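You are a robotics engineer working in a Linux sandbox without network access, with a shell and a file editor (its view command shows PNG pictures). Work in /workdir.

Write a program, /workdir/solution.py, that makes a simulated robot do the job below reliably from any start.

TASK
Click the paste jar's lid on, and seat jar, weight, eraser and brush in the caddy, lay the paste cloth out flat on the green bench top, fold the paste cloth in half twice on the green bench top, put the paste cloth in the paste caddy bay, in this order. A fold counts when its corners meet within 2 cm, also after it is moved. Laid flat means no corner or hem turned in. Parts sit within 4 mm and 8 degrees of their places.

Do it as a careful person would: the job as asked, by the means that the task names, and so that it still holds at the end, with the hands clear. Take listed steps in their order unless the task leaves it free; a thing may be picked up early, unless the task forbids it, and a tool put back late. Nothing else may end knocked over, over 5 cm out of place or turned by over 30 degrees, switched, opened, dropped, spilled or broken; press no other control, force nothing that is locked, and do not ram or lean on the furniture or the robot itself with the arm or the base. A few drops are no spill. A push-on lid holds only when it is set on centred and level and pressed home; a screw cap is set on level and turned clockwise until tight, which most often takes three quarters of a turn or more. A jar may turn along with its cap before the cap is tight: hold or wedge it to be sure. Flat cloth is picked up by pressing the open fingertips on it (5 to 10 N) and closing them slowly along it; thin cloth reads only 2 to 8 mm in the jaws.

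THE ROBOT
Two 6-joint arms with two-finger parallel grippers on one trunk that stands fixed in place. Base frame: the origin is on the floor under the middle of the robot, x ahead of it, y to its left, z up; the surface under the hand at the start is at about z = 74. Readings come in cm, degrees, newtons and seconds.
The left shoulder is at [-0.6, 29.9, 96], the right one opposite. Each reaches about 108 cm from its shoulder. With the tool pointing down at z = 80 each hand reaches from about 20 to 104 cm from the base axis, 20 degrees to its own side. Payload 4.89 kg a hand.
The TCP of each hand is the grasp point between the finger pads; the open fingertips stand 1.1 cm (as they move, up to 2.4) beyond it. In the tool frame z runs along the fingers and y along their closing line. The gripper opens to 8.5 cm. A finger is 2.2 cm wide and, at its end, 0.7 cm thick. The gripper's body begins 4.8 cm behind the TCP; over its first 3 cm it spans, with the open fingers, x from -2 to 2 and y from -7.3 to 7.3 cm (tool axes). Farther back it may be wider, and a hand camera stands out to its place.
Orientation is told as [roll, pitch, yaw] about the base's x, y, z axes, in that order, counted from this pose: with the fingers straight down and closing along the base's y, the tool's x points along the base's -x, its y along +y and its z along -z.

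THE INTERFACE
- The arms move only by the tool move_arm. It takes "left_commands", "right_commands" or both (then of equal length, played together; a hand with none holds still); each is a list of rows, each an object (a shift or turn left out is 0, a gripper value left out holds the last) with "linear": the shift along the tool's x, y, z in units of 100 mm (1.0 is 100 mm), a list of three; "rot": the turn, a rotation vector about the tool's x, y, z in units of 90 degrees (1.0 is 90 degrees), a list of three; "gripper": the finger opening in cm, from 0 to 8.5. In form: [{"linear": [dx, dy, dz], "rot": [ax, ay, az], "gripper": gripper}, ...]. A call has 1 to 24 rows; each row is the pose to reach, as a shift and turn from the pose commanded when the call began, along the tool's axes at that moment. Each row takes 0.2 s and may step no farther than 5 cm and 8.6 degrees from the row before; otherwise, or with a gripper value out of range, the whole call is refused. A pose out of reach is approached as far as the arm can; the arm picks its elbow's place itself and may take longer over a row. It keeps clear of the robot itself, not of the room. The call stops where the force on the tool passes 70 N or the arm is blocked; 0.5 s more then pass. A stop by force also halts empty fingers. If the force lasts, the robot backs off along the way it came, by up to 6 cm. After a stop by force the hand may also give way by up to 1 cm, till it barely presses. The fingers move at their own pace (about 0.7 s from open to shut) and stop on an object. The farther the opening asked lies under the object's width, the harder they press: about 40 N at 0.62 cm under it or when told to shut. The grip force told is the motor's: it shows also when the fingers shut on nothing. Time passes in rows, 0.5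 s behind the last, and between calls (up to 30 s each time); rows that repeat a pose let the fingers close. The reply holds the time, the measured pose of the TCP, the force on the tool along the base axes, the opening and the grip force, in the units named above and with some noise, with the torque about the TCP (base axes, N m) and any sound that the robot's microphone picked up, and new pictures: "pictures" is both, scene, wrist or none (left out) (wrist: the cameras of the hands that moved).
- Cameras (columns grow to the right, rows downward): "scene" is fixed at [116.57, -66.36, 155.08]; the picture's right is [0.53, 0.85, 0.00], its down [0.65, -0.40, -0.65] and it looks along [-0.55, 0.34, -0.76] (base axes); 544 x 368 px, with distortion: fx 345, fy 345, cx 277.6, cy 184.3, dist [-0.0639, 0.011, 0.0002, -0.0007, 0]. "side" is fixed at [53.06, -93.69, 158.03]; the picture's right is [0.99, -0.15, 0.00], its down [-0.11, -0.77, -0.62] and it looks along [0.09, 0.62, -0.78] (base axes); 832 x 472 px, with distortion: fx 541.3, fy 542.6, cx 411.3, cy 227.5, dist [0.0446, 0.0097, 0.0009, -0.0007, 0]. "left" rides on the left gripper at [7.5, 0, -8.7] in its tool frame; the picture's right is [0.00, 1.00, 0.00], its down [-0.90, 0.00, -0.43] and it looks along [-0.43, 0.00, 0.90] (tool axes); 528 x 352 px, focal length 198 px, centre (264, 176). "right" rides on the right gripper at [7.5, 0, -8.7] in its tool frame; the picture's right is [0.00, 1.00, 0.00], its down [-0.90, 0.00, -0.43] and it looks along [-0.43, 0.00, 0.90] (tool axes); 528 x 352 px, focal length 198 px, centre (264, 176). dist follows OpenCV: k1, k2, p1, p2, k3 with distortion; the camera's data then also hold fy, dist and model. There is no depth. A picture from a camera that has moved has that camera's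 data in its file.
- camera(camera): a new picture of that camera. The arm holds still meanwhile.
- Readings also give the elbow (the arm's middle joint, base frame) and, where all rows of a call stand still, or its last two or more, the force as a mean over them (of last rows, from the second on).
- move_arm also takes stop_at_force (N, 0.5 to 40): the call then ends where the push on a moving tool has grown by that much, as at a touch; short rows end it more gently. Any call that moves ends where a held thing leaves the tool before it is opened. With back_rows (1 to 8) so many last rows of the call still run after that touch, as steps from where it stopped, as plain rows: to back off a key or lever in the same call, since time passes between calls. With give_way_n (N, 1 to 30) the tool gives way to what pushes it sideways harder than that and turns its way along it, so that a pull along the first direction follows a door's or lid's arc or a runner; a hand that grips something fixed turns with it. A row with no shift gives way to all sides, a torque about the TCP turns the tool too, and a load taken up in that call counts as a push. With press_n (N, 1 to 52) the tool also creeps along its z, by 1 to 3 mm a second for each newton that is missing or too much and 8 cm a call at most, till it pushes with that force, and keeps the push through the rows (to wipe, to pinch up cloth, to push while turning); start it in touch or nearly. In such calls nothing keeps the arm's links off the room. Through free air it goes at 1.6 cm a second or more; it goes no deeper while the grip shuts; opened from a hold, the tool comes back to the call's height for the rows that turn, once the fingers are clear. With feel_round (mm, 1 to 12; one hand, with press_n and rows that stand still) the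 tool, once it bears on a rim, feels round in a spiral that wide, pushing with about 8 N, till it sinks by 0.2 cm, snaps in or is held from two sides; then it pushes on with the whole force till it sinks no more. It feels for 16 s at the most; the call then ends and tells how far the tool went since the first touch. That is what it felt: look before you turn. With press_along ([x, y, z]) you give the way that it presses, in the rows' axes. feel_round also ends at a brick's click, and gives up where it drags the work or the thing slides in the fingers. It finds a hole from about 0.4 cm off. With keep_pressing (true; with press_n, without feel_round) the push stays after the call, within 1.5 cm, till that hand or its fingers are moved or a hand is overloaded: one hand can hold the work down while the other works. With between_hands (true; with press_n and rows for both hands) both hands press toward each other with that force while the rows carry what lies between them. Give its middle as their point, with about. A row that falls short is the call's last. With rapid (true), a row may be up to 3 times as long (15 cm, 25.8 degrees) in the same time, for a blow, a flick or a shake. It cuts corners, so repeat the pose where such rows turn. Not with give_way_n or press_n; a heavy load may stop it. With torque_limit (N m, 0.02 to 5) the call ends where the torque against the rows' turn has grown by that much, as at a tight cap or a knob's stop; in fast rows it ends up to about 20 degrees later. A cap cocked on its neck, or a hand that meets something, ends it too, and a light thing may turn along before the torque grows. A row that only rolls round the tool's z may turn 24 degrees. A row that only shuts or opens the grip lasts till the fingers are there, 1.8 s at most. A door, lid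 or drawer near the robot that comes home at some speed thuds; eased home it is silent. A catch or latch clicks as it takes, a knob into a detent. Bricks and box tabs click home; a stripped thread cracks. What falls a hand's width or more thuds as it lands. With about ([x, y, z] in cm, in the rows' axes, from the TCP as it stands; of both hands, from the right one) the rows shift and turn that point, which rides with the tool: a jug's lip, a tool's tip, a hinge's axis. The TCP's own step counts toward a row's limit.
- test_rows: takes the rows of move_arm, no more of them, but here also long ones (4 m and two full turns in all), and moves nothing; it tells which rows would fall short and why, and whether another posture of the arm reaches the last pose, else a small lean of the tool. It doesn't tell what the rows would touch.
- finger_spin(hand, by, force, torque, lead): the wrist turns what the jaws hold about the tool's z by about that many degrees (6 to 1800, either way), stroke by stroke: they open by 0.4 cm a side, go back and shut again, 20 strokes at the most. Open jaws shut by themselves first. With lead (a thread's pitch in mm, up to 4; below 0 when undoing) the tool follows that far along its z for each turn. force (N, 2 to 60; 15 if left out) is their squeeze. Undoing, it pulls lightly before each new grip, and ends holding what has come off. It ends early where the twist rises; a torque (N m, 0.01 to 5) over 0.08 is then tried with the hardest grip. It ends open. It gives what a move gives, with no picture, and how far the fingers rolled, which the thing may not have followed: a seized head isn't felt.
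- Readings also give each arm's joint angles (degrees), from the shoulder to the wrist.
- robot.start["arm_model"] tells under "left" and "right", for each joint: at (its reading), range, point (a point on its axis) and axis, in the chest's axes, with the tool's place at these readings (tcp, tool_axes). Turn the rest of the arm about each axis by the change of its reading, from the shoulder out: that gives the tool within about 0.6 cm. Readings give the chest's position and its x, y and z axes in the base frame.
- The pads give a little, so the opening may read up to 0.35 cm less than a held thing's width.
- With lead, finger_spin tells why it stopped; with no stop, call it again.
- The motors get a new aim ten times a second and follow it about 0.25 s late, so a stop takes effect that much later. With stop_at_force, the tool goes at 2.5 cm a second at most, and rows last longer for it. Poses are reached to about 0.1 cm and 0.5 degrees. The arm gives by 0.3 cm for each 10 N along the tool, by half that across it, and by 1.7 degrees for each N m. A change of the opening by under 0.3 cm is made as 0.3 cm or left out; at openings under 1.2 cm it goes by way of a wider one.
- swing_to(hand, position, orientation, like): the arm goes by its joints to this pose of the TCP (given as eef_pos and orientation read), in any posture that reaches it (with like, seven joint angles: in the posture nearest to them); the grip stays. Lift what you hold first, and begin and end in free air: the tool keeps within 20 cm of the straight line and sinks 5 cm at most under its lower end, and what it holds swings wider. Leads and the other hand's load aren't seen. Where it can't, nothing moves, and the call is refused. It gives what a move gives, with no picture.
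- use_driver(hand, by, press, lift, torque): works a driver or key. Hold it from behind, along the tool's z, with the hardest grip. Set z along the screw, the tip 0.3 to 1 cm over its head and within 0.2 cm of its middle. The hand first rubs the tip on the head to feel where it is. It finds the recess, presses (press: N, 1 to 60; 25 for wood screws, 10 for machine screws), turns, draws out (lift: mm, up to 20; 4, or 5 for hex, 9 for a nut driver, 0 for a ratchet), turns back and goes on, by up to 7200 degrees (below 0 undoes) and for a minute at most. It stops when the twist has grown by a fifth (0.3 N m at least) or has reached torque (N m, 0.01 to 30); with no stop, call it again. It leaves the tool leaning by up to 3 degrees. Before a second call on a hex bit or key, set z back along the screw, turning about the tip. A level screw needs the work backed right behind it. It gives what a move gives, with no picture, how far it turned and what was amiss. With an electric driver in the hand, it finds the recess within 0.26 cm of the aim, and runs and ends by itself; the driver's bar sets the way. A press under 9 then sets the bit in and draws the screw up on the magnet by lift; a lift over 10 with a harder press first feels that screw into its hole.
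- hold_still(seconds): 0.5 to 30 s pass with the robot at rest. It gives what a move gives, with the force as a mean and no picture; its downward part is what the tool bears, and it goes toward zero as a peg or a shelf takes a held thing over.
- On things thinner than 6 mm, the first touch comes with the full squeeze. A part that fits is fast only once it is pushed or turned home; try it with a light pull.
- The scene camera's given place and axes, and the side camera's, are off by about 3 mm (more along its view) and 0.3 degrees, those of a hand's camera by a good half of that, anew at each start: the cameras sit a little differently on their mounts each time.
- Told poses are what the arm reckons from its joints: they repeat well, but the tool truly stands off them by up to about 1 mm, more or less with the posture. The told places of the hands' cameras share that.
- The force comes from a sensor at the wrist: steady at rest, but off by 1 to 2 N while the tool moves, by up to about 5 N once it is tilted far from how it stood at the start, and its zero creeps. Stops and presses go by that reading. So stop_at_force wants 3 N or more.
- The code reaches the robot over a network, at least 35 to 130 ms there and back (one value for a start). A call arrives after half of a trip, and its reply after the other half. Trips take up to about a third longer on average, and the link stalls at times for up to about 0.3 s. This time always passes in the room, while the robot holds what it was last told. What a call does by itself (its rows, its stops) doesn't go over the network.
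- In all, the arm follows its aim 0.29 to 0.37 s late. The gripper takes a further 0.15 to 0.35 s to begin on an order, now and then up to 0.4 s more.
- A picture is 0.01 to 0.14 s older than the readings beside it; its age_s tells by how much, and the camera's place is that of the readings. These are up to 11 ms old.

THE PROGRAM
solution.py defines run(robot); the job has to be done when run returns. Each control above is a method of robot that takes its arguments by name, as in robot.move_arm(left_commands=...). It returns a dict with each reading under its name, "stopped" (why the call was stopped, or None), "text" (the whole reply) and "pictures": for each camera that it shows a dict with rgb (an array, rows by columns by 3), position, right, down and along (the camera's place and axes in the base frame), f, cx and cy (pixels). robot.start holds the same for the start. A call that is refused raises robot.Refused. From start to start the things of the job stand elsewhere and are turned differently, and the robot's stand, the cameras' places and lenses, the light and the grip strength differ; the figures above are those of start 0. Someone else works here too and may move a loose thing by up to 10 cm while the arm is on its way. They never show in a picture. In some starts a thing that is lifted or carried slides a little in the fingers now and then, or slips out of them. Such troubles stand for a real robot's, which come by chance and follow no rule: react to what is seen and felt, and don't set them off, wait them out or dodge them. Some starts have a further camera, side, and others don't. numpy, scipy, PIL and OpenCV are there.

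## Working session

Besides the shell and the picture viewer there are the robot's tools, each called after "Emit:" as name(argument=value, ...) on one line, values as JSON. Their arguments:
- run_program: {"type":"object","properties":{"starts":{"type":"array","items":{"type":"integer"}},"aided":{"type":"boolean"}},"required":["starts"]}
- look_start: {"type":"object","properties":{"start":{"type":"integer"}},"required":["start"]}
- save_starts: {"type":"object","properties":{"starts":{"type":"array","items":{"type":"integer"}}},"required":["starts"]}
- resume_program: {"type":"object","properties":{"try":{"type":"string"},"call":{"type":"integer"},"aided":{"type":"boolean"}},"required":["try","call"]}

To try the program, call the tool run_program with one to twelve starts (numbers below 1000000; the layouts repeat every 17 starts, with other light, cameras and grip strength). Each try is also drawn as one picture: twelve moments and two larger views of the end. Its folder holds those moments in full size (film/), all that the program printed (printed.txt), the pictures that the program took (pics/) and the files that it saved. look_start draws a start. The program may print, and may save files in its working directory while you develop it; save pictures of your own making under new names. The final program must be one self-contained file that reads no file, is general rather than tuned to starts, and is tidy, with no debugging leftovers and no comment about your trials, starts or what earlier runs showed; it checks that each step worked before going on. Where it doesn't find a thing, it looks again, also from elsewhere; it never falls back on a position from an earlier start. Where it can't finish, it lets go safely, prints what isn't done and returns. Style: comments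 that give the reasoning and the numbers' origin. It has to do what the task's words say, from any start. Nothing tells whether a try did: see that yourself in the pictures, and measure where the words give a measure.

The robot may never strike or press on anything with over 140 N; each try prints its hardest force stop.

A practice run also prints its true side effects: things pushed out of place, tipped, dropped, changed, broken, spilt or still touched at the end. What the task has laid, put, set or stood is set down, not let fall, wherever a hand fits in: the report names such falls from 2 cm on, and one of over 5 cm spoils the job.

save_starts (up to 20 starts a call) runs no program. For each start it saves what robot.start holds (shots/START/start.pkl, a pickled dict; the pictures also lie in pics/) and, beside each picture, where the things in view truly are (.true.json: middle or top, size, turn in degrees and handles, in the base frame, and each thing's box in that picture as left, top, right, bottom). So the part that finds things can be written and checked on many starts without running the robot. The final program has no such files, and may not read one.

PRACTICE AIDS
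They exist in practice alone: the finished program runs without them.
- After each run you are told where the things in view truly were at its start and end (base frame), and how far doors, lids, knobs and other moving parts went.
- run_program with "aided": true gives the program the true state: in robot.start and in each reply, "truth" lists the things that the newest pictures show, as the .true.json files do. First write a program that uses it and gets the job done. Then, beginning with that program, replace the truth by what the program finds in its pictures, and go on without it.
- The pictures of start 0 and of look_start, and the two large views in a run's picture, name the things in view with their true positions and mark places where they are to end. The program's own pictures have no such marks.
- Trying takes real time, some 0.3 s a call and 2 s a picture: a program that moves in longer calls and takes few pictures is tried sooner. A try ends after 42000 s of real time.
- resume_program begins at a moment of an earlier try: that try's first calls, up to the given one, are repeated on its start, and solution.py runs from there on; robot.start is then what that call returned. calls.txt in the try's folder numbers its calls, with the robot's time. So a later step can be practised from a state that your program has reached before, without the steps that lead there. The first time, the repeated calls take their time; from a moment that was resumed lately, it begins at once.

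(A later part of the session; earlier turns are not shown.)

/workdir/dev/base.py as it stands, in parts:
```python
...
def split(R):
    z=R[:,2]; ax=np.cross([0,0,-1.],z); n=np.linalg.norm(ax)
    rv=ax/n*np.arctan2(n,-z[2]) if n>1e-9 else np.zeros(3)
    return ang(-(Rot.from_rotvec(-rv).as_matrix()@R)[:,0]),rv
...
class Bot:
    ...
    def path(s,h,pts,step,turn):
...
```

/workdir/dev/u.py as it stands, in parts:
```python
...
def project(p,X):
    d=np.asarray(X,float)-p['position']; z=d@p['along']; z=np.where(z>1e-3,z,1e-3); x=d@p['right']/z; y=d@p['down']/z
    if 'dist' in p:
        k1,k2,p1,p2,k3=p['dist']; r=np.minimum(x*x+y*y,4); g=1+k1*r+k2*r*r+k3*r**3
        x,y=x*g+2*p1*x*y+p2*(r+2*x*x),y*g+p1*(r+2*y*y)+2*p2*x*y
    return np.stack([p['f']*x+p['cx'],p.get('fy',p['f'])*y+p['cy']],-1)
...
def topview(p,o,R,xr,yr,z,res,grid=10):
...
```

Emit:
run_program(starts=[4,21,38,55,72,89,106,123,140,157,174,191], aided=true)

```text
start 4: the program ran to its end; ended at 59 s after 32 calls; force stops 0; side effects: none; picture: runs/004_start4/film.png
truly, at the start (base frame, cm): paste jar middle [83.3, -10.4, 76.4], turned -155.0 degrees; brass weight middle [56.5, -38.2, 76.1], turned 136.0 degrees; eraser middle [66.4, -36.8, 75.4], turned 37.0 degrees; paste brush middle [72.5, -20.8, 74.6], turned -45.0 degrees; jar lid middle [72.3, -29.7, 74.6], turned 164.0 degrees; paste cloth middle [73.1, -58.6, 75.9], its own corners [[73.3, -50.8, 74.5], [61.4, -59.7, 74.5], [67.0, -64.0, 76.9], [80.1, -61.7, 74.1]], 38% lying open; green bench top top [66.5, -72.1, 74.0], turned -135.0 degrees; paste caddy bay top [95.5, -31.7, 74.8], turned -135.0 degrees; letter m block middle [54.9, -71.9, 76.0], turned -135.0 degrees; letter k block middle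 [58.3, -68.5, 76.0], turned -135.0 degrees; type spacer middle [51.5, -75.3, 75.8], turned -135.0 degrees; letter r block middle [58.3, -75.3, 76.0], turned -135.0 degrees; letter o block middle [61.7, -71.9, 76.0], turned -135.0 degrees; letter e block middle [54.9, -78.7, 76.0], turned -135.0 degrees; type board middle [58.3, -75.3, 74.6], turned -135.0 degrees; drip tray middle [70.2, -55.1, 74.9], turned -131.0 degrees
truly, at the end (base frame, cm): paste jar middle [83.3, -10.4, 76.4], turned -155.0 degrees; brass weight middle [56.5, -38.2, 76.1], turned 136.0 degrees; eraser middle [66.4, -36.8, 75.4], turned 37.0 degrees; paste brush middle [72.5, -20.8, 74.6], turned -45.0 degrees; jar lid middle [72.3, -29.7, 74.6], turned 164.0 degrees; paste cloth middle [34.6, -75.1, 74.9], its own corners [[27.1, -73.5, 74.1], [27.2, -89.0, 74.1], [38.6, -75.7, 74.1], [41.7, -72.6, 74.1]], 46% lying open; green bench top top [66.5, -72.1, 74.0], turned -135.0 degrees; paste caddy bay top [95.5, -31.7, 74.8], turned -135.0 degrees; type chase middle [41.8, -87.6, 75.5], turned -135.0 degrees; letter e block middle [30.1, -96.8, 76.0], turned -135.0 degrees; type spacer middle [51.5, -75.3, 75.8], turned -135.0 degrees; letter e block middle [54.9, -78.7, 76.0], turned -135.0 degrees; type spacer middle [33.4, -100.2, 75.8], turned -135.0 degrees; letter m block middle [54.9, -71.9, 76.0], turned -135.0 degrees; letter c block middle [26.7, -100.2, 76.0], turned -135.0 degrees; line clamp middle [52.9, -89.9, 75.0], turned -135.0 degrees
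truly, parts that move: second right window handle turns from 0 (shut) to 90 (open) degrees: 0 at the start, 0 to 0 on the way, 0 at the end
/workdir/runs/004_start4
486.99428606033325

start 21: the program ran to its end; ended at 59 s after 32 calls; force stops 0; side effects: paste cloth on the floor; picture: runs/004_start21/film.png
truly, at the start (base frame, cm): paste jar middle [83.3, -10.4, 76.4], turned -155.0 degrees; brass weight middle [56.5, -38.2, 76.1], turned 136.0 degrees; eraser middle [66.4, -36.8, 75.4], turned 37.0 degrees; paste brush middle [72.5, -20.8, 74.6], turned -45.0 degrees; jar lid middle [72.3, -29.7, 74.6], turned 164.0 degrees; paste cloth middle [73.1, -58.6, 75.9], its own corners [[73.3, -50.8, 74.5], [61.4, -59.7, 74.5], [67.0, -64.0, 76.9], [80.1, -61.7, 74.1]], 38% lying open; green bench top top [66.5, -72.1, 74.0], turned -135.0 degrees; paste caddy bay top [95.5, -31.7, 74.8], turned -135.0 degrees; second right window handle middle [96.4, 6.6, 117.7], turned to 0.0 degrees (shut 0.0, open 90.0); letter m block middle [54.9, -71.9, 76.0], turned -135.0 degrees; letter k block middle [58.3, -68.5, 76.0], turned -135.0 degrees; type spacer middle [51.5, -75.3, 75.8], turned -135.0 degrees; letter r block middle [58.3, -75.3, 76.0], turned -135.0 degrees; letter o block middle [61.7, -71.9, 76.0], turned -135.0 degrees; letter e block middle [54.9, -78.7, 76.0], turned -135.0 degrees
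truly, at the end (base frame, cm): paste jar middle [83.3, -10.4, 76.4], turned -155.0 degrees; brass weight middle [56.5, -38.2, 76.1], turned 136.0 degrees; eraser middle [66.4, -36.8, 75.4], turned 37.0 degrees; paste brush middle [72.5, -20.8, 74.6], turned -45.0 degrees; jar lid middle [72.3, -29.7, 74.6], turned 164.0 degrees; paste cloth middle [15.9, -67.8, 1.0], its own corners [[11.4, -77.0, 0.1], [16.7, -79.5, 0.1], [14.2, -60.2, 1.0], [26.2, -57.9, 1.4]], 36% lying open; green bench top top [66.5, -72.1, 74.0], turned -135.0 degrees; paste caddy bay top [95.5, -31.7, 74.8], turned -135.0 degrees; second right window handle middle [96.4, 6.6, 117.7], turned to 0.0 degrees (shut 0.0, open 90.0); letter e block middle [30.1, -96.8, 76.0], turned -135.0 degrees; type chase middle [41.8, -87.6, 75.5], turned -135.0 degrees; letter c block middle [26.7, -100.2, 76.0], turned -135.0 degrees; letter f block middle [23.3, -103.6, 76.0], turned -135.0 degrees; type spacer middle [33.4, -100.2, 75.8], turned -135.0 degrees; type spacer middle [51.5, -75.3, 75.8], turned -135.0 degrees; letter p block middle [30.1, -103.6, 76.0], turned -135.0 degrees
truly, parts that move: second right window handle turns from 0 (shut) to 90 (open) degrees: 0 at the start, 0 to 0 on the way, 0 at the end
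/workdir/runs/004_start21
470.9577419757843

start 38: the program ran to its end; ended at 66 s after 28 calls; force stops 0; side effects: none; picture: runs/004_start38/film.png
truly, at the start (base frame, cm): paste jar middle [83.3, -10.4, 76.4], turned -155.0 degrees; brass weight middle [56.5, -38.2, 76.1], turned 136.0 degrees; eraser middle [66.4, -36.8, 75.4], turned 37.0 degrees; paste brush middle [72.5, -20.8, 74.6], turned -45.0 degrees; jar lid middle [72.3, -29.7, 74.6], turned 164.0 degrees; paste cloth middle [73.1, -58.6, 75.9], its own corners [[73.3, -50.8, 74.5], [61.4, -59.7, 74.5], [67.0, -64.0, 76.9], [80.1, -61.7, 74.1]], 38% lying open; green bench top top [66.5, -72.1, 74.0], turned -135.0 degrees; paste caddy bay top [95.5, -31.7, 74.8], turned -135.0 degrees; letter k block middle [58.3, -68.5, 76.0], turned -135.0 degrees; letter m block middle [54.9, -71.9, 76.0], turned -135.0 degrees; drip tray middle [70.2, -55.1, 74.9], turned -131.0 degrees; type spacer middle [51.5, -75.3, 75.8], turned -135.0 degrees; letter o block middle [61.7, -71.9, 76.0], turned -135.0 degrees; second right window handle middle [96.4, 6.6, 117.7], turned to 0.0 degrees (shut 0.0, open 90.0); letter r block middle [58.3, -75.3, 76.0], turned -135.0 degrees; type board middle [58.3, -75.3, 74.6], turned -135.0 degrees
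truly, at the end (base frame, cm): paste jar middle [83.3, -10.4, 76.4], turned -155.0 degrees; brass weight middle [56.5, -38.2, 76.1], turned 136.0 degrees; eraser middle [66.4, -36.8, 75.4], turned 37.0 degrees; paste brush middle [72.5, -20.8, 74.6], turned -45.0 degrees; jar lid middle [72.3, -29.7, 74.6], turned 164.0 degrees; paste cloth middle [7.8, -104.3, 75.3], its own corners [[3.1, -105.6, 74.5], [12.1, -102.9, 76.7], [7.5, -113.8, 74.4], [12.3, -112.0, 74.8]], 26% lying open; green bench top top [66.5, -72.1, 74.0], turned -135.0 degrees; paste caddy bay top [95.5, -31.7, 74.8], turned -135.0 degrees; letter f block middle [23.3, -103.6, 76.0], turned -135.0 degrees; letter m block middle [26.7, -107.0, 76.0], turned -135.0 degrees; letter c block middle [26.7, -100.2, 76.0], turned -135.0 degrees; letter p block middle [30.1, -103.6, 76.0], turned -135.0 degrees; type board middle [30.1, -103.6, 74.6], turned -135.0 degrees; letter e block middle [30.1, -96.8, 76.0], turned -135.0 degrees; clamp nut middle [33.4, -107.0, 75.4], turned 135.0 degrees; type spacer middle [33.4, -100.2, 75.8], turned -135.0 degrees
truly, parts that move: second right window handle turns from 0 (shut) to 90 (open) degrees: 0 at the start, 0 to 0 on the way, 0 at the end
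/workdir/runs/004_start38
643.9539725780487

start 55: the program ran to its end; ended at 60 s after 33 calls; force stops 0; side effects: none; picture: runs/004_start55/film.png
truly, at the start (base frame, cm): paste jar middle [83.3, -10.4, 76.4], turned -155.0 degrees; brass weight middle [56.5, -38.2, 76.1], turned 136.0 degrees; eraser middle [66.4, -36.8, 75.4], turned 37.0 degrees; paste brush middle [72.5, -20.8, 74.6], turned -45.0 degrees; jar lid middle [72.3, -29.7, 74.6], turned 164.0 degrees; paste cloth middle [73.1, -58.6, 75.9], its own corners [[73.3, -50.8, 74.5], [61.4, -59.7, 74.5], [67.0, -64.0, 76.9], [80.1, -61.7, 74.1]], 38% lying open; green bench top top [66.5, -72.1, 74.0], turned -135.0 degrees; paste caddy bay top [95.5, -31.7, 74.8], turned -135.0 degrees; letter k block middle [58.3, -68.5, 76.0], turned -135.0 degrees; letter m block middle [54.9, -71.9, 76.0], turned -135.0 degrees; type spacer middle [51.5, -75.3, 75.8], turned -135.0 degrees; letter o block middle [61.7, -71.9, 76.0], turned -135.0 degrees; drip tray middle [70.2, -55.1, 74.9], turned -131.0 degrees; letter r block middle [58.3, -75.3, 76.0], turned -135.0 degrees; type board middle [58.3, -75.3, 74.6], turned -135.0 degrees; letter e block middle [54.9, -78.7, 76.0], turned -135.0 degrees
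truly, at the end (base frame, cm): paste jar middle [83.3, -10.4, 76.4], turned -155.0 degrees; brass weight middle [56.5, -38.2, 76.1], turned 136.0 degrees; eraser middle [66.4, -36.8, 75.4], turned 37.0 degrees; paste brush middle [72.5, -20.8, 74.6], turned -45.0 degrees; jar lid middle [72.3, -29.7, 74.6], turned 164.0 degrees; paste cloth middle [29.8, -69.7, 74.3], its own corners [[29.3, -86.9, 74.3], [15.8, -68.5, 77.3], [26.9, -56.3, 74.3], [45.5, -69.8, 74.3]], 90% lying open; green bench top top [66.5, -72.1, 74.0], turned -135.0 degrees; paste caddy bay top [95.5, -31.7, 74.8], turned -135.0 degrees; type chase middle [41.8, -87.6, 75.5], turned -135.0 degrees; type spacer middle [51.5, -75.3, 75.8], turned -135.0 degrees; letter e block middle [30.1, -96.8, 76.0], turned -135.0 degrees; letter m block middle [54.9, -71.9, 76.0], turned -135.0 degrees; letter e block middle [54.9, -78.7, 76.0], turned -135.0 degrees; letter c block middle [26.7, -100.2, 76.0], turned -135.0 degrees; type spacer middle [33.4, -100.2, 75.8], turned -135.0 degrees; letter r block middle [58.3, -75.3, 76.0], turned -135.0 degrees
truly, parts that move: second right window handle turns from 0 (shut) to 90 (open) degrees: 0 at the start, 0 to 0 on the way, 0 at the end
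/workdir/runs/004_start55
482.91647267341614

start 72: the program ran to its end; ended at 51 s after 26 calls; force stops 0; side effects: none; picture: runs/004_start72/film.png
truly, at the start (base frame, cm): paste jar middle [83.3, -10.4, 76.4], turned -155.0 degrees; brass weight middle [56.5, -38.2, 76.1], turned 136.0 degrees; eraser middle [66.4, -36.8, 75.4], turned 37.0 degrees; paste brush middle [72.5, -20.8, 74.6], turned -45.0 degrees; jar lid middle [72.3, -29.7, 74.6], turned 164.0 degrees; paste cloth middle [73.1, -58.6, 75.9], its own corners [[73.3, -50.8, 74.5], [61.4, -59.7, 74.5], [67.0, -64.0, 76.9], [80.1, -61.7, 74.1]], 38% lying open; green bench top top [66.5, -72.1, 74.0], turned -135.0 degrees; paste caddy bay top [95.5, -31.7, 74.8], turned -135.0 degrees; letter m block middle [54.9, -71.9, 76.0], turned -135.0 degrees; letter k block middle [58.3, -68.5, 76.0], turned -135.0 degrees; type spacer middle [51.5, -75.3, 75.8], turned -135.0 degrees; letter r block middle [58.3, -75.3, 76.0], turned -135.0 degrees; letter o block middle [61.7, -71.9, 76.0], turned -135.0 degrees; letter e block middle [54.9, -78.7, 76.0], turned -135.0 degrees; type board middle [58.3, -75.3, 74.6], turned -135.0 degrees; drip tray middle [70.2, -55.1, 74.9], turned -131.0 degrees
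truly, at the end (base frame, cm): paste jar middle [83.3, -10.4, 76.4], turned -155.0 degrees; brass weight middle [56.5, -38.2, 76.1], turned 136.0 degrees; eraser middle [66.4, -36.8, 75.4], turned 37.0 degrees; paste brush middle [72.5, -20.8, 74.6], turned -45.0 degrees; jar lid middle [72.3, -29.7, 74.6], turned 164.0 degrees; paste cloth middle [31.5, -80.8, 74.9], its own corners [[19.4, -78.2, 74.1], [28.1, -92.4, 74.1], [27.3, -87.8, 74.1], [34.8, -73.8, 74.1]], 45% lying open; green bench top top [66.5, -72.1, 74.0], turned -135.0 degrees; paste caddy bay top [95.5, -31.7, 74.8], turned -135.0 degrees; letter e block middle [30.1, -96.8, 76.0], turned -135.0 degrees; letter c block middle [26.7, -100.2, 76.0], turned -135.0 degrees; type chase middle [41.8, -87.6, 75.5], turned -135.0 degrees; type spacer middle [33.4, -100.2, 75.8], turned -135.0 degrees; letter p block middle [30.1, -103.6, 76.0], turned -135.0 degrees; letter f block middle [23.3, -103.6, 76.0], turned -135.0 degrees; letter o block middle [36.8, -103.6, 76.0], turned -135.0 degrees; type board middle [30.1, -103.6, 74.6], turned -135.0 degrees
/workdir/runs/004_start72
425.62891840934753

start 89: the program ran to its end; ended at 45 s after 25 calls; force stops 0; side effects: paste cloth on the floor; picture: runs/004_start89/film.png
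truly, at the start (base frame, cm): paste jar middle [83.3, -10.4, 76.4], turned -155.0 degrees; brass weight middle [56.5, -38.2, 76.1], turned 136.0 degrees; eraser middle [66.4, -36.8, 75.4], turned 37.0 degrees; paste brush middle [72.5, -20.8, 74.6], turned -45.0 degrees; jar lid middle [72.3, -29.7, 74.6], turned 164.0 degrees; paste cloth middle [73.1, -58.6, 75.9], its own corners [[73.3, -50.8, 74.5], [61.4, -59.7, 74.5], [67.0, -64.0, 76.9], [80.1, -61.7, 74.1]], 38% lying open; green bench top top [66.5, -72.1, 74.0], turned -135.0 degrees; paste caddy bay top [95.5, -31.7, 74.8], turned -135.0 degrees; letter k block middle [58.3, -68.5, 76.0], turned -135.0 degrees; letter m block middle [54.9, -71.9, 76.0], turned -135.0 degrees; type spacer middle [51.5, -75.3, 75.8], turned -135.0 degrees; drip tray middle [70.2, -55.1, 74.9], turned -131.0 degrees; letter o block middle [61.7, -71.9, 76.0], turned -135.0 degrees; letter r block middle [58.3, -75.3, 76.0], turned -135.0 degrees; type board middle [58.3, -75.3, 74.6], turned -135.0 degrees; letter e block middle [54.9, -78.7, 76.0], turned -135.0 degrees
truly, at the end (base frame, cm): paste jar middle [83.3, -10.4, 76.4], turned -155.0 degrees; brass weight middle [56.5, -38.2, 76.1], turned 136.0 degrees; eraser middle [66.4, -36.8, 75.4], turned 37.0 degrees; paste brush middle [72.5, -20.8, 74.6], turned -45.0 degrees; jar lid middle [72.3, -29.7, 74.6], turned 164.0 degrees; paste cloth middle [7.7, -73.3, 0.9], its own corners [[-5.8, -75.1, 0.1], [13.5, -60.7, 1.3], [20.6, -68.6, 0.2], [5.6, -83.0, 0.1]], 48% lying open; green bench top top [66.5, -72.1, 74.0], turned -135.0 degrees; paste caddy bay top [95.5, -31.7, 74.8], turned -135.0 degrees; letter e block middle [30.1, -96.8, 76.0], turned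 -135.0 degrees; letter c block middle [26.7, -100.2, 76.0], turned -135.0 degrees; letter f block middle [23.3, -103.6, 76.0], turned -135.0 degrees; second right window handle middle [96.4, 6.6, 117.7], turned to 0.0 degrees (shut 0.0, open 90.0)
truly, parts that move: second right window handle turns from 0 (shut) to 90 (open) degrees: 0 at the start, 0 to 0 on the way, 0 at the end
/workdir/runs/004_start89
327.80075240135193

start 106: the program ran to its end; ended at 79 s after 34 calls; force stops 0; side effects: none; picture: runs/004_start106/film.png
truly, at the start (base frame, cm): paste jar middle [83.3, -10.4, 76.4], turned -155.0 degrees; brass weight middle [56.5, -38.2, 76.1], turned 136.0 degrees; eraser middle [66.4, -36.8, 75.4], turned 37.0 degrees; paste brush middle [72.5, -20.8, 74.6], turned -45.0 degrees; jar lid middle [72.3, -29.7, 74.6], turned 164.0 degrees; paste cloth middle [73.1, -58.6, 75.9], its own corners [[73.3, -50.8, 74.5], [61.4, -59.7, 74.5], [67.0, -64.0, 76.9], [80.1, -61.7, 74.1]], 38% lying open; green bench top top [66.5, -72.1, 74.0], turned -135.0 degrees; paste caddy bay top [95.5, -31.7, 74.8], turned -135.0 degrees; letter k block middle [58.3, -68.5, 76.0], turned -135.0 degrees; letter m block middle [54.9, -71.9, 76.0], turned -135.0 degrees; drip tray middle [70.2, -55.1, 74.9], turned -131.0 degrees; type spacer middle [51.5, -75.3, 75.8], turned -135.0 degrees; letter o block middle [61.7, -71.9, 76.0], turned -135.0 degrees; letter r block middle [58.3, -75.3, 76.0], turned -135.0 degrees; type board middle [58.3, -75.3, 74.6], turned -135.0 degrees; letter e block middle [54.9, -78.7, 76.0], turned -135.0 degrees
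truly, at the end (base frame, cm): paste jar middle [83.3, -10.4, 76.4], turned -155.0 degrees; brass weight middle [56.5, -38.2, 76.1], turned 136.0 degrees; eraser middle [66.4, -36.8, 75.4], turned 37.0 degrees; paste brush middle [72.5, -20.8, 74.6], turned -45.0 degrees; jar lid middle [72.3, -29.7, 74.6], turned 164.0 degrees; paste cloth middle [-7.5, -92.2, 73.7], its own corners [[-9.5, -87.5, 70.5], [-5.3, -93.6, 74.6], [-13.9, -94.8, 63.4], [-9.0, -92.7, 74.1]], 25% lying open; green bench top top [66.5, -72.1, 74.0], turned -135.0 degrees; paste caddy bay top [95.5, -31.7, 74.8], turned -135.0 degrees; letter f block middle [23.3, -103.6, 76.0], turned -135.0 degrees; second right window handle middle [96.4, 6.6, 117.7], turned to 0.0 degrees (shut 0.0, open 90.0)
truly, parts that move: second right window handle turns from 0 (shut) to 90 (open) degrees: 0 at the start, 0 to 0 on the way, 0 at the end
/workdir/runs/004_start106
761.9072022438049

start 123: the program ran to its end; ended at 59 s after 32 calls; force stops 0; side effects: none; picture: runs/004_start123/film.png
truly, at the start (base frame, cm): paste jar middle [83.3, -10.4, 76.4], turned -155.0 degrees; brass weight middle [56.5, -38.2, 76.1], turned 136.0 degrees; eraser middle [66.4, -36.8, 75.4], turned 37.0 degrees; paste brush middle [72.5, -20.8, 74.6], turned -45.0 degrees; jar lid middle [72.3, -29.7, 74.6], turned 164.0 degrees; paste cloth middle [73.1, -58.6, 75.9], its own corners [[73.3, -50.8, 74.5], [61.4, -59.7, 74.5], [67.0, -64.0, 76.9], [80.1, -61.7, 74.1]], 38% lying open; green bench top top [66.5, -72.1, 74.0], turned -135.0 degrees; paste caddy bay top [95.5, -31.7, 74.8], turned -135.0 degrees; letter m block middle [54.9, -71.9, 76.0], turned -135.0 degrees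; letter k block middle [58.3, -68.5, 76.0], turned -135.0 degrees; type spacer middle [51.5, -75.3, 75.8], turned -135.0 degrees; letter r block middle [58.3, -75.3, 76.0], turned -135.0 degrees; letter o block middle [61.7, -71.9, 76.0], turned -135.0 degrees; letter e block middle [54.9, -78.7, 76.0], turned -135.0 degrees; type board middle [58.3, -75.3, 74.6], turned -135.0 degrees; letter t block middle [58.3, -82.1, 76.0], turned -135.0 degrees
truly, at the end (base frame, cm): paste jar middle [83.3, -10.4, 76.4], turned -155.0 degrees; brass weight middle [56.5, -38.2, 76.1], turned 136.0 degrees; eraser middle [66.4, -36.8, 75.4], turned 37.0 degrees; paste brush middle [72.5, -20.8, 74.6], turned -45.0 degrees; jar lid middle [72.3, -29.7, 74.6], turned 164.0 degrees; paste cloth middle [28.2, -79.2, 74.9], its own corners [[31.1, -74.5, 75.1], [17.3, -80.9, 74.2], [26.2, -65.5, 74.1], [35.0, -75.7, 74.1]], 51% lying open; green bench top top [66.5, -72.1, 74.0], turned -135.0 degrees; paste caddy bay top [95.5, -31.7, 74.8], turned -135.0 degrees; type chase middle [41.8, -87.6, 75.5], turned -135.0 degrees; letter e block middle [30.1, -96.8, 76.0], turned -135.0 degrees; type spacer middle [51.5, -75.3, 75.8], turned -135.0 degrees; letter c block middle [26.7, -100.2, 76.0], turned -135.0 degrees; type spacer middle [33.4, -100.2, 75.8], turned -135.0 degrees; letter e block middle [54.9, -78.7, 76.0], turned -135.0 degrees; letter m block middle [54.9, -71.9, 76.0], turned -135.0 degrees; letter p block middle [30.1, -103.6, 76.0], turned -135.0 degrees
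/workdir/runs/004_start123
499.07975673675537

start 140: the program ran to its end; ended at 48 s after 26 calls; force stops 0; side effects: none; picture: runs/004_start140/film.png
truly, at the start (base frame, cm): paste jar middle [83.3, -10.4, 76.4], turned -155.0 degrees; brass weight middle [56.5, -38.2, 76.1], turned 136.0 degrees; eraser middle [66.4, -36.8, 75.4], turned 37.0 degrees; paste brush middle [72.5, -20.8, 74.6], turned -45.0 degrees; jar lid middle [72.3, -29.7, 74.6], turned 164.0 degrees; paste cloth middle [73.1, -58.6, 75.9], its own corners [[73.3, -50.8, 74.5], [61.4, -59.7, 74.5], [67.0, -64.0, 76.9], [80.1, -61.7, 74.1]], 38% lying open; green bench top top [66.5, -72.1, 74.0], turned -135.0 degrees; paste caddy bay top [95.5, -31.7, 74.8], turned -135.0 degrees; letter k block middle [58.3, -68.5, 76.0], turned -135.0 degrees; letter m block middle [54.9, -71.9, 76.0], turned -135.0 degrees; drip tray middle [70.2, -55.1, 74.9], turned -131.0 degrees; type spacer middle [51.5, -75.3, 75.8], turned -135.0 degrees; letter o block middle [61.7, -71.9, 76.0], turned -135.0 degrees; letter r block middle [58.3, -75.3, 76.0], turned -135.0 degrees; second right window handle middle [96.4, 6.6, 117.7], turned to 0.0 degrees (shut 0.0, open 90.0); type board middle [58.3, -75.3, 74.6], turned -135.0 degrees
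truly, at the end (base frame, cm): paste jar middle [83.3, -10.4, 76.4], turned -155.0 degrees; brass weight middle [56.5, -38.2, 76.1], turned 136.0 degrees; eraser middle [66.4, -36.8, 75.4], turned 37.0 degrees; paste brush middle [72.5, -20.8, 74.6], turned -45.0 degrees; jar lid middle [72.3, -29.7, 74.6], turned 164.0 degrees; paste cloth middle [12.9, -86.2, 74.0], its own corners [[20.3, -74.4, 74.8], [19.1, -97.7, 74.4], [1.1, -97.7, 74.9], [3.2, -75.0, 69.2]], 83% lying open; green bench top top [66.5, -72.1, 74.0], turned -135.0 degrees; paste caddy bay top [95.5, -31.7, 74.8], turned -135.0 degrees; letter c block middle [26.7, -100.2, 76.0], turned -135.0 degrees; letter f block middle [23.3, -103.6, 76.0], turned -135.0 degrees; letter e block middle [30.1, -96.8, 76.0], turned -135.0 degrees; letter p block middle [30.1, -103.6, 76.0], turned -135.0 degrees; letter m block middle [26.7, -107.0, 76.0], turned -135.0 degrees; type spacer middle [33.4, -100.2, 75.8], turned -135.0 degrees; type board middle [30.1, -103.6, 74.6], turned -135.0 degrees; clamp nut middle [33.4, -107.0, 75.4], turned 135.0 degrees
truly, parts that move: second right window handle turns from 0 (shut) to 90 (open) degrees: 0 at the start, 0 to 0 on the way, 0 at the end
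/workdir/runs/004_start140
340.84608793258667

start 157: the program ran to its end; ended at 54 s after 27 calls; force stops 0; side effects: none; picture: runs/004_start157/film.png
truly, at the start (base frame, cm): paste jar middle [83.3, -10.4, 76.4], turned -155.0 degrees; brass weight middle [56.5, -38.2, 76.1], turned 136.0 degrees; eraser middle [66.4, -36.8, 75.4], turned 37.0 degrees; paste brush middle [72.5, -20.8, 74.6], turned -45.0 degrees; jar lid middle [72.3, -29.7, 74.6], turned 164.0 degrees; paste cloth middle [73.1, -58.6, 75.9], its own corners [[73.3, -50.8, 74.5], [61.4, -59.7, 74.5], [67.0, -64.0, 76.9], [80.1, -61.7, 74.1]], 38% lying open; green bench top top [66.5, -72.1, 74.0], turned -135.0 degrees; paste caddy bay top [95.5, -31.7, 74.8], turned -135.0 degrees; letter m block middle [54.9, -71.9, 76.0], turned -135.0 degrees; letter k block middle [58.3, -68.5, 76.0], turned -135.0 degrees; type spacer middle [51.5, -75.3, 75.8], turned -135.0 degrees; letter r block middle [58.3, -75.3, 76.0], turned -135.0 degrees; letter o block middle [61.7, -71.9, 76.0], turned -135.0 degrees; letter e block middle [54.9, -78.7, 76.0], turned -135.0 degrees; type board middle [58.3, -75.3, 74.6], turned -135.0 degrees; letter t block middle [58.3, -82.1, 76.0], turned -135.0 degrees
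truly, at the end (base frame, cm): paste jar middle [83.3, -10.4, 76.4], turned -155.0 degrees; brass weight middle [56.5, -38.2, 76.1], turned 136.0 degrees; eraser middle [66.4, -36.8, 75.4], turned 37.0 degrees; paste brush middle [72.5, -20.8, 74.6], turned -45.0 degrees; jar lid middle [72.3, -29.7, 74.6], turned 164.0 degrees; paste cloth middle [24.2, -77.8, 75.0], its own corners [[14.3, -82.0, 74.1], [33.9, -90.4, 74.1], [23.3, -74.8, 74.1], [19.5, -63.2, 76.9]], 43% lying open; green bench top top [66.5, -72.1, 74.0], turned -135.0 degrees; paste caddy bay top [95.5, -31.7, 74.8], turned -135.0 degrees; letter e block middle [30.1, -96.8, 76.0], turned -135.0 degrees; letter c block middle [26.7, -100.2, 76.0], turned -135.0 degrees; type chase middle [41.8, -87.6, 75.5], turned -135.0 degrees; type spacer middle [33.4, -100.2, 75.8], turned -135.0 degrees; letter f block middle [23.3, -103.6, 76.0], turned -135.0 degrees; letter p block middle [30.1, -103.6, 76.0], turned -135.0 degrees; type board middle [30.1, -103.6, 74.6], turned -135.0 degrees; letter m block middle [26.7, -107.0, 76.0], turned -135.0 degrees
truly, parts that move: second right window handle turns from 0 (shut) to 90 (open) degrees: 0 at the start, 0 to 0 on the way, 0 at the end
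/workdir/runs/004_start157
432.9261300563812

start 174: the program ran to its end; ended at 43 s after 21 calls; force stops 0; side effects: none; picture: runs/004_start174/film.png
truly, at the start (base frame, cm): paste jar middle [83.3, -10.4, 76.4], turned -155.0 degrees; brass weight middle [56.5, -38.2, 76.1], turned 136.0 degrees; eraser middle [66.4, -36.8, 75.4], turned 37.0 degrees; paste brush middle [72.5, -20.8, 74.6], turned -45.0 degrees; jar lid middle [72.3, -29.7, 74.6], turned 164.0 degrees; paste cloth middle [73.1, -58.6, 75.9], its own corners [[73.3, -50.8, 74.5], [61.4, -59.7, 74.5], [67.0, -64.0, 76.9], [80.1, -61.7, 74.1]], 38% lying open; green bench top top [66.5, -72.1, 74.0], turned -135.0 degrees; paste caddy bay top [95.5, -31.7, 74.8], turned -135.0 degrees; letter k block middle [58.3, -68.5, 76.0], turned -135.0 degrees; letter m block middle [54.9, -71.9, 76.0], turned -135.0 degrees; type spacer middle [51.5, -75.3, 75.8], turned -135.0 degrees; letter o block middle [61.7, -71.9, 76.0], turned -135.0 degrees; letter r block middle [58.3, -75.3, 76.0], turned -135.0 degrees; drip tray middle [70.2, -55.1, 74.9], turned -131.0 degrees; type board middle [58.3, -75.3, 74.6], turned -135.0 degrees; letter e block middle [54.9, -78.7, 76.0], turned -135.0 degrees
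truly, at the end (base frame, cm): paste jar middle [83.3, -10.4, 76.4], turned -155.0 degrees; brass weight middle [56.5, -38.2, 76.1], turned 136.0 degrees; eraser middle [66.4, -36.8, 75.4], turned 37.0 degrees; paste brush middle [72.5, -20.8, 74.6], turned -45.0 degrees; jar lid middle [72.3, -29.7, 74.6], turned 164.0 degrees; paste cloth middle [19.8, -75.7, 74.3], its own corners [[8.9, -74.8, 74.1], [31.3, -86.7, 74.1], [21.8, -70.4, 74.1], [14.4, -66.7, 67.6]], 60% lying open; green bench top top [66.5, -72.1, 74.0], turned -135.0 degrees; paste caddy bay top [95.5, -31.7, 74.8], turned -135.0 degrees; letter e block middle [30.1, -96.8, 76.0], turned -135.0 degrees; letter c block middle [26.7, -100.2, 76.0], turned -135.0 degrees; type chase middle [41.8, -87.6, 75.5], turned -135.0 degrees; letter f block middle [23.3, -103.6, 76.0], turned -135.0 degrees; type spacer middle [33.4, -100.2, 75.8], turned -135.0 degrees; letter p block middle [30.1, -103.6, 76.0], turned -135.0 degrees; type board middle [30.1, -103.6, 74.6], turned -135.0 degrees; letter m block middle [26.7, -107.0, 76.0], turned -135.0 degrees
/workdir/runs/004_start174
313.3790295124054

start 191: the program ran to its end; ended at 47 s after 26 calls; force stops 0; side effects: none; picture: runs/004_start191/film.png
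truly, at the start (base frame, cm): paste jar middle [83.3, -10.4, 76.4], turned -155.0 degrees; brass weight middle [56.5, -38.2, 76.1], turned 136.0 degrees; eraser middle [66.4, -36.8, 75.4], turned 37.0 degrees; paste brush middle [72.5, -20.8, 74.6], turned -45.0 degrees; jar lid middle [72.3, -29.7, 74.6], turned 164.0 degrees; paste cloth middle [73.1, -58.6, 75.9], its own corners [[73.3, -50.8, 74.5], [61.4, -59.7, 74.5], [67.0, -64.0, 76.9], [80.1, -61.7, 74.1]], 38% lying open; green bench top top [66.5, -72.1, 74.0], turned -135.0 degrees; paste caddy bay top [95.5, -31.7, 74.8], turned -135.0 degrees; letter m block middle [54.9, -71.9, 76.0], turned -135.0 degrees; letter k block middle [58.3, -68.5, 76.0], turned -135.0 degrees; type spacer middle [51.5, -75.3, 75.8], turned -135.0 degrees; letter r block middle [58.3, -75.3, 76.0], turned -135.0 degrees; letter o block middle [61.7, -71.9, 76.0], turned -135.0 degrees; letter e block middle [54.9, -78.7, 76.0], turned -135.0 degrees; type board middle [58.3, -75.3, 74.6], turned -135.0 degrees; letter t block middle [58.3, -82.1, 76.0], turned -135.0 degrees
truly, at the end (base frame, cm): paste jar middle [83.3, -10.4, 76.4], turned -155.0 degrees; brass weight middle [56.5, -38.2, 76.1], turned 136.0 degrees; eraser middle [66.4, -36.8, 75.4], turned 37.0 degrees; paste brush middle [72.5, -20.8, 74.6], turned -45.0 degrees; jar lid middle [72.3, -29.7, 74.6], turned 164.0 degrees; paste cloth middle [14.5, -85.3, 74.1], its own corners [[25.0, -71.8, 74.1], [23.9, -92.1, 76.2], [3.8, -98.5, 74.6], [2.0, -75.6, 69.9]], 95% lying open; green bench top top [66.5, -72.1, 74.0], turned -135.0 degrees; paste caddy bay top [95.5, -31.7, 74.8], turned -135.0 degrees; letter c block middle [26.7, -100.2,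 76.0], turned -135.0 degrees; letter e block middle [30.1, -96.8, 76.0], turned -135.0 degrees; letter f block middle [23.3, -103.6, 76.0], turned -135.0 degrees; letter p block middle [30.1, -103.6, 76.0], turned -135.0 degrees; type spacer middle [33.4, -100.2, 75.8], turned -135.0 degrees; type board middle [30.1, -103.6, 74.6], turned -135.0 degrees; type chase middle [41.8, -87.6, 75.5], turned -135.0 degrees; letter o block middle [36.8, -103.6, 76.0], turned -135.0 degrees
truly, parts that move: second right window handle turns from 0 (shut) to 90 (open) degrees: 0 at the start, 0 to 0 on the way, 0 at the end
/workdir/runs/004_start191
339.8131904602051
```

```bash
cd /workdir; ls runs | tail -12; for s in 4 21 38 55 72 89 106 123 140 157 174 191; do grep -v stopped runs/004_start$s/log.txt | cut -c1-150; done | head -60
```

```text
004_start106
004_start123
004_start140
004_start157
004_start174
004_start191
004_start21
004_start38
004_start4
004_start55
004_start72
004_start89
variant 0
pinch w2.5 cl52 t 9.4 right [ -2.28 -41.32  76.97] -38 F [-0.7, -1.0, 7.0] w 0.26 10.8
hang cloth [[-21.4, -52.8, 89.4], [-18.1, -50.3, 107.3], [-15.3, -56.0, 87.8], [-14.8, -46.8, 78.4]] 0.18 110.2
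laid cloth [[-23.8, -79.7, 74.1], [-18.0, -94.2, 74.1], [-12.9, -77.5, 74.1], [-12.4, -70.0, 74.2]] 0.48 77.8
pinch w3.5 cl-16 t 28.5 right [-22.35 -80.11  76.64] -105 F [-0.2, -0.5, 2.2] w 0.0 22.8
pull0 cloth [[-23.6, -79.9, 74.1], [-17.4, -94.3, 74.1], [-12.6, -77.5, 74.1], [-12.4, -70.0, 74.2]] 0.48 77.7
pinch w3.5 cl-117 t 38.1 right [-13.19 -78.88  76.8 ] -26 F [-0.2, -1.7, 6.0] w 0.29 27.5
pull2 cloth [[-18.2, -82.9, 74.1], [-11.2, -99.3, 74.1], [-6.4, -82.3, 74.1], [-6.9, -77.5, 74.3]] 0.48 77.2
pinch w3.5 cl-136 t 52.5 right [ -8.02 -78.57  76.69] -46 F [-0.4, 0.9, 8.1] w 0.29 4.2
pull3 cloth [[-18.8, -77.9, 74.1], [-7.8, -88.8, 74.1], [-9.1, -71.3, 74.1], [-9.1, -67.0, 74.1]] 0.46 76.9
variant 1
pinch w2.5 cl52 t 6.0 right [ -2.34 -41.34  76.97] -38 F [-1.4, 0.0, 9.7] w 0.21 26.9
hang cloth [[-15.6, -52.2, 88.9], [-16.4, -50.8, 107.3], [-10.9, -47.9, 87.9], [-21.4, -48.2, 78.5]] 0.18 110.4
laid cloth [[-19.3, -82.5, 74.1], [-16.4, -95.2, 74.1], [-12.2, -74.1, 74.1], [-14.7, -63.4, 74.1]] 0.49 78.2
pinch w3.5 cl41 t 29.8 right [-18.08 -81.55  76.74] -49 F [0.2, -0.7, 3.9] w 0.21 26.9
pull0 cloth [[-27.2, -81.4, 74.1], [-26.7, -91.6, 74.1], [-20.2, -74.6, 74.1], [-19.0, -66.3, 74.1]] 0.45 78.2
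pinch w3.5 cl-122 t 44.0 right [-21.   -75.83  76.67] -32 F [0.0, -0.3, 1.6] w 0.0 0.7
pull2 cloth [[-27.5, -81.5, 74.1], [-27.0, -91.8, 74.1], [-21.3, -76.2, 74.1], [-19.4, -66.3, 74.1]] 0.45 77.8
pinch w3.5 cl-112 t 53.3 right [-19.96 -67.75  76.59] -22 F [0.5, -0.7, 1.5] w 0.23 26.9
pull3 cloth [[-27.4, -91.5, 0.1], [-21.9, -89.5, 0.1], [-37.3, -77.6, 1.0], [-30.5, -67.5, 1.4]] 0.36 4.5
variant 2
pinch w2.5 cl52 t 5.6 right [ -2.27 -41.26  76.93] -38 F [-0.9, 0.7, 9.6] w 0.21 31.9
hang cloth [[-16.3, -48.5, 89.2], [-16.1, -49.2, 107.3], [-20.9, -43.4, 88.2], [-19.2, -56.1, 78.9]] 0.19 110.5
laid cloth [[-13.1, -100.1, 74.3], [-19.6, -90.3, 76.4], [-5.7, -94.8, 75.2], [-5.3, -90.0, 74.4]] 0.3 78.6
pinch w3.5 cl86 t 44.8 right [-12.99 -98.56  76.71] -4 F [1.3, -0.4, 7.7] w 0.27 14.2
pull0 cloth [[-11.7, -106.9, 74.5], [-17.4, -98.0, 76.5], [-4.1, -103.7, 74.1], [-6.9, -95.0, 74.5]] 0.31 78.0
skip 2
pinch w3.5 cl-96 t 59.1 right [ -7.02 -96.6   76.56] -6 F [-1.3, 0.4, 7.9] w 0.32 4.9
pull3 cloth [[-13.1, -117.6, 74.5], [-8.6, -109.3, 76.7], [-4.2, -120.3, 74.4], [-2.1, -115.6, 74.8]] 0.26 78.4
variant 3
pinch w2.5 cl52 t 6.6 right [ -2.32 -41.32  76.94] -38 F [-1.1, 0.5, 8.0] w 0.19 20.9
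hang cloth [[-18.7, -47.4, 89.4], [-17.5, -48.9, 107.5], [-25.2, -50.4, 88.5], [-14.1, -53.5, 78.9]] 0.19 110.6
laid cloth [[-18.3, -71.5, 74.2], [-19.7, -89.7, 75.2], [-24.9, -78.8, 74.2], [-8.3, -62.4, 74.3]] 0.57 77.2
pinch w3.5 cl-46 t 32.0 right [-17.16 -72.54  76.63] 44 F [0.2, -1.4, 8.0] w 0.65 3.5
pull0 cloth [[-6.1, -83.6, 74.1], [-20.2, -89.0, 74.3], [-24.8, -78.8, 74.2], [-8.8, -61.8, 74.3]] 0.67 77.1
pinch w3.5 cl19 t 43.6 right [-23.39 -78.32  76.68] -72 F [1.2, 1.1, 9.0] w 0.27 24.4
pull2 cloth [[-8.7, -86.9, 74.3], [-31.1, -82.3, 77.3], [-31.4, -68.4, 75.3], [-8.8, -61.7, 74.3]] 0.87 77.3
pinch w3.5 cl-125 t 54.8 right [ -9.75 -62.98  76.56] -35 F [0.4, 0.7, 7.0] w 0.24 23.8
pull3 cloth [[-7.8, -85.8, 74.3], [-30.3, -82.4, 77.3], [-31.1, -65.9, 74.3], [-8.4, -62.3, 74.3]] 0.9 77.3
variant 4
pinch w2.5 cl52 t 9.6 right [ -2.26 -41.3   76.94] -38 F [-0.5, -0.8, 6.8] w 0.24 17.0
hang cloth [[-19.2, -52.7, 89.5], [-18.0, -50.3, 107.3], [-12.9, -55.9, 88.2], [-13.6, -45.8, 78.8]] 0.19 110.2
laid cloth [[-29.3, -72.4, 74.1], [-18.1, -94.5, 74.1], [-19.7, -85.6, 74.1], [-12.7, -71.2, 74.1]] 0.58 77.2
pinch w3.5 cl-37 t 30.4 right [-28.06 -73.26  76.53] 53 F [-0.6, 4.9, 34.2] w 0.12 41.7
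pull0 cloth [[-32.7, -77.5, 73.9], [-15.4, -94.9, 74.1], [-18.7, -87.3, 74.2], [-15.9, -71.5, 74.1]] 0.59 77.2
pinch w3.5 cl54 t 45.3 right [-17.78 -86.08  76.78] -37 F [-1.2, -0.1, 8.1] w 0.24 18.0
pull2 cloth [[-20.9, -86.7, 74.1], [-4.7, -90.6, 74.1], [-8.6, -87.9, 74.1], [-13.2, -72.7, 74.1]] 0.45 77.6
skip 3
variant 5
pinch w2.5 cl52 t 5.8 right [ -2.27 -41.33  77.01] -38 F [-0.5, 0.6, 8.6] w 0.19 25.4
hang cloth [[-15.3, -52.4, 89.0], [-16.5, -50.9, 107.2], [-11.2, -47.6, 87.8], [-22.1, -48.5, 78.5]] 0.18 110.4
laid cloth [[-21.2, -73.7, 74.1], [-16.7, -95.2, 74.1], [-4.0, -74.5, 74.1], [-26.4, -62.7, 74.1]] 0.76 76.7
pinch w3.5 cl-93 t 29.6 right [-21.22 -75.2   76.7 ] -4 F [0.5, 0.1, 1.5] w 0.24 25.0
pull0 cloth [[-30.4, -88.0, 46.4], [-43.5, -84.4, 56.5], [-31.7, -73.8, 39.6], [-29.7, -94.9, 28.9]] 0.31 57.1
skip 2
pinch w3.5 cl96 t 40.7 right [-29.85 -93.32  76.41] 6 F [1.3, 0.9, 6.2] w 0.0 20.4
pull3 cloth [[-40.9, -102.3, 0.1], [-37.5, -78.5, 1.3], [-26.9, -79.1, 0.2], [-27.3, -99.8, 0.1]] 0.48 4.4
variant 6
pinch w2.5 cl52 t 9.4 right [ -2.33 -41.3   76.92] -38 F [-1.4, 1.2, 9.5] w 0.37 3.4
hang cloth [[-17.2, -48.9, 89.6], [-16.1, -49.9, 107.0], [-23.9, -47.7, 88.2], [-15.9, -56.4, 78.7]] 0.18 110.5
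```

```bash
cd /workdir; cat > dev/show.py <<'E'
import sys,glob,pickle,os,numpy as np,cv2
sys.path.insert(0,'/workdir/dev')
from u import *
def load(f): return pickle.load(open(f,'rb'))
def tv(f,half=19,res=7,z=74.2,centre=None,marks=True):
    p=load(f); c=p['corners'].mean(0) if centre is None else centre
    xr=(c[0]-half,c[0]+half); yr=(c[1]-half,c[1]+half)
    im=topview(p,np.zeros(2),np.eye(2),xr,yr,z,res,grid=0)
    if marks and 'corners' in p:
        for i,q in enumerate(p['corners']):
            q=p['position']+(q-p['position'])*(z-p['position'][2])/(q[2]-p['position'][2])
            pt=(int((yr[1]-q[1])*res),int((xr[1]-q[0])*res)); cv2.circle(im,pt,2,(0,0,255),-1); cv2.putText(im,str(i),(pt[0]+3,pt[1]),0,.35,(0,0,255),1)
    lab=os.path.basename(os.path.dirname(f)).split('start')[1]+' '+os.path.basename(f)[5:-4]+' %s'%p.get('open','')
    cv2.putText(im,lab,(3,12),0,.4,(0,0,0),3); cv2.putText(im,lab,(3,12),0,.4,(255,255,255),1)
    return im
def grid(rows,out):
    H=max(i.shape[0] for r in rows for i in r); W=max(i.shape[1] for r in rows for i in r)
    o=np.zeros((H*len(rows),W*max(map(len,rows)),3),np.uint8)
    for a,r in enumerate(rows):
        for b,i in enumerate(r): o[a*H:a*H+i.shape[0],b*W:b*W+i.shape[1]]=i
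    cv2.imwrite(out,o)
def chunks(l,n): return [l[i:i+n] for i in range(0,len(l),n)]
def runs(n): return sorted(glob.glob('/workdir/runs/%03d_start*'%n),key=lambda d:int(d.split('start')[1].split('_')[0]))
E
cd dev; python3 - <<'E'
from show import *
ims=[]
for d in runs(4):
    r=[tv(f,res=5.4) for f in sorted(glob.glob(d+'/p*.pkl')) if 'laid' in f or 'pull' in f]
    ims+=r+[np.zeros_like(r[0])]*(4-len(r))
grid(chunks(ims,8),'m1.png')
E
```

```text
(no output)
```

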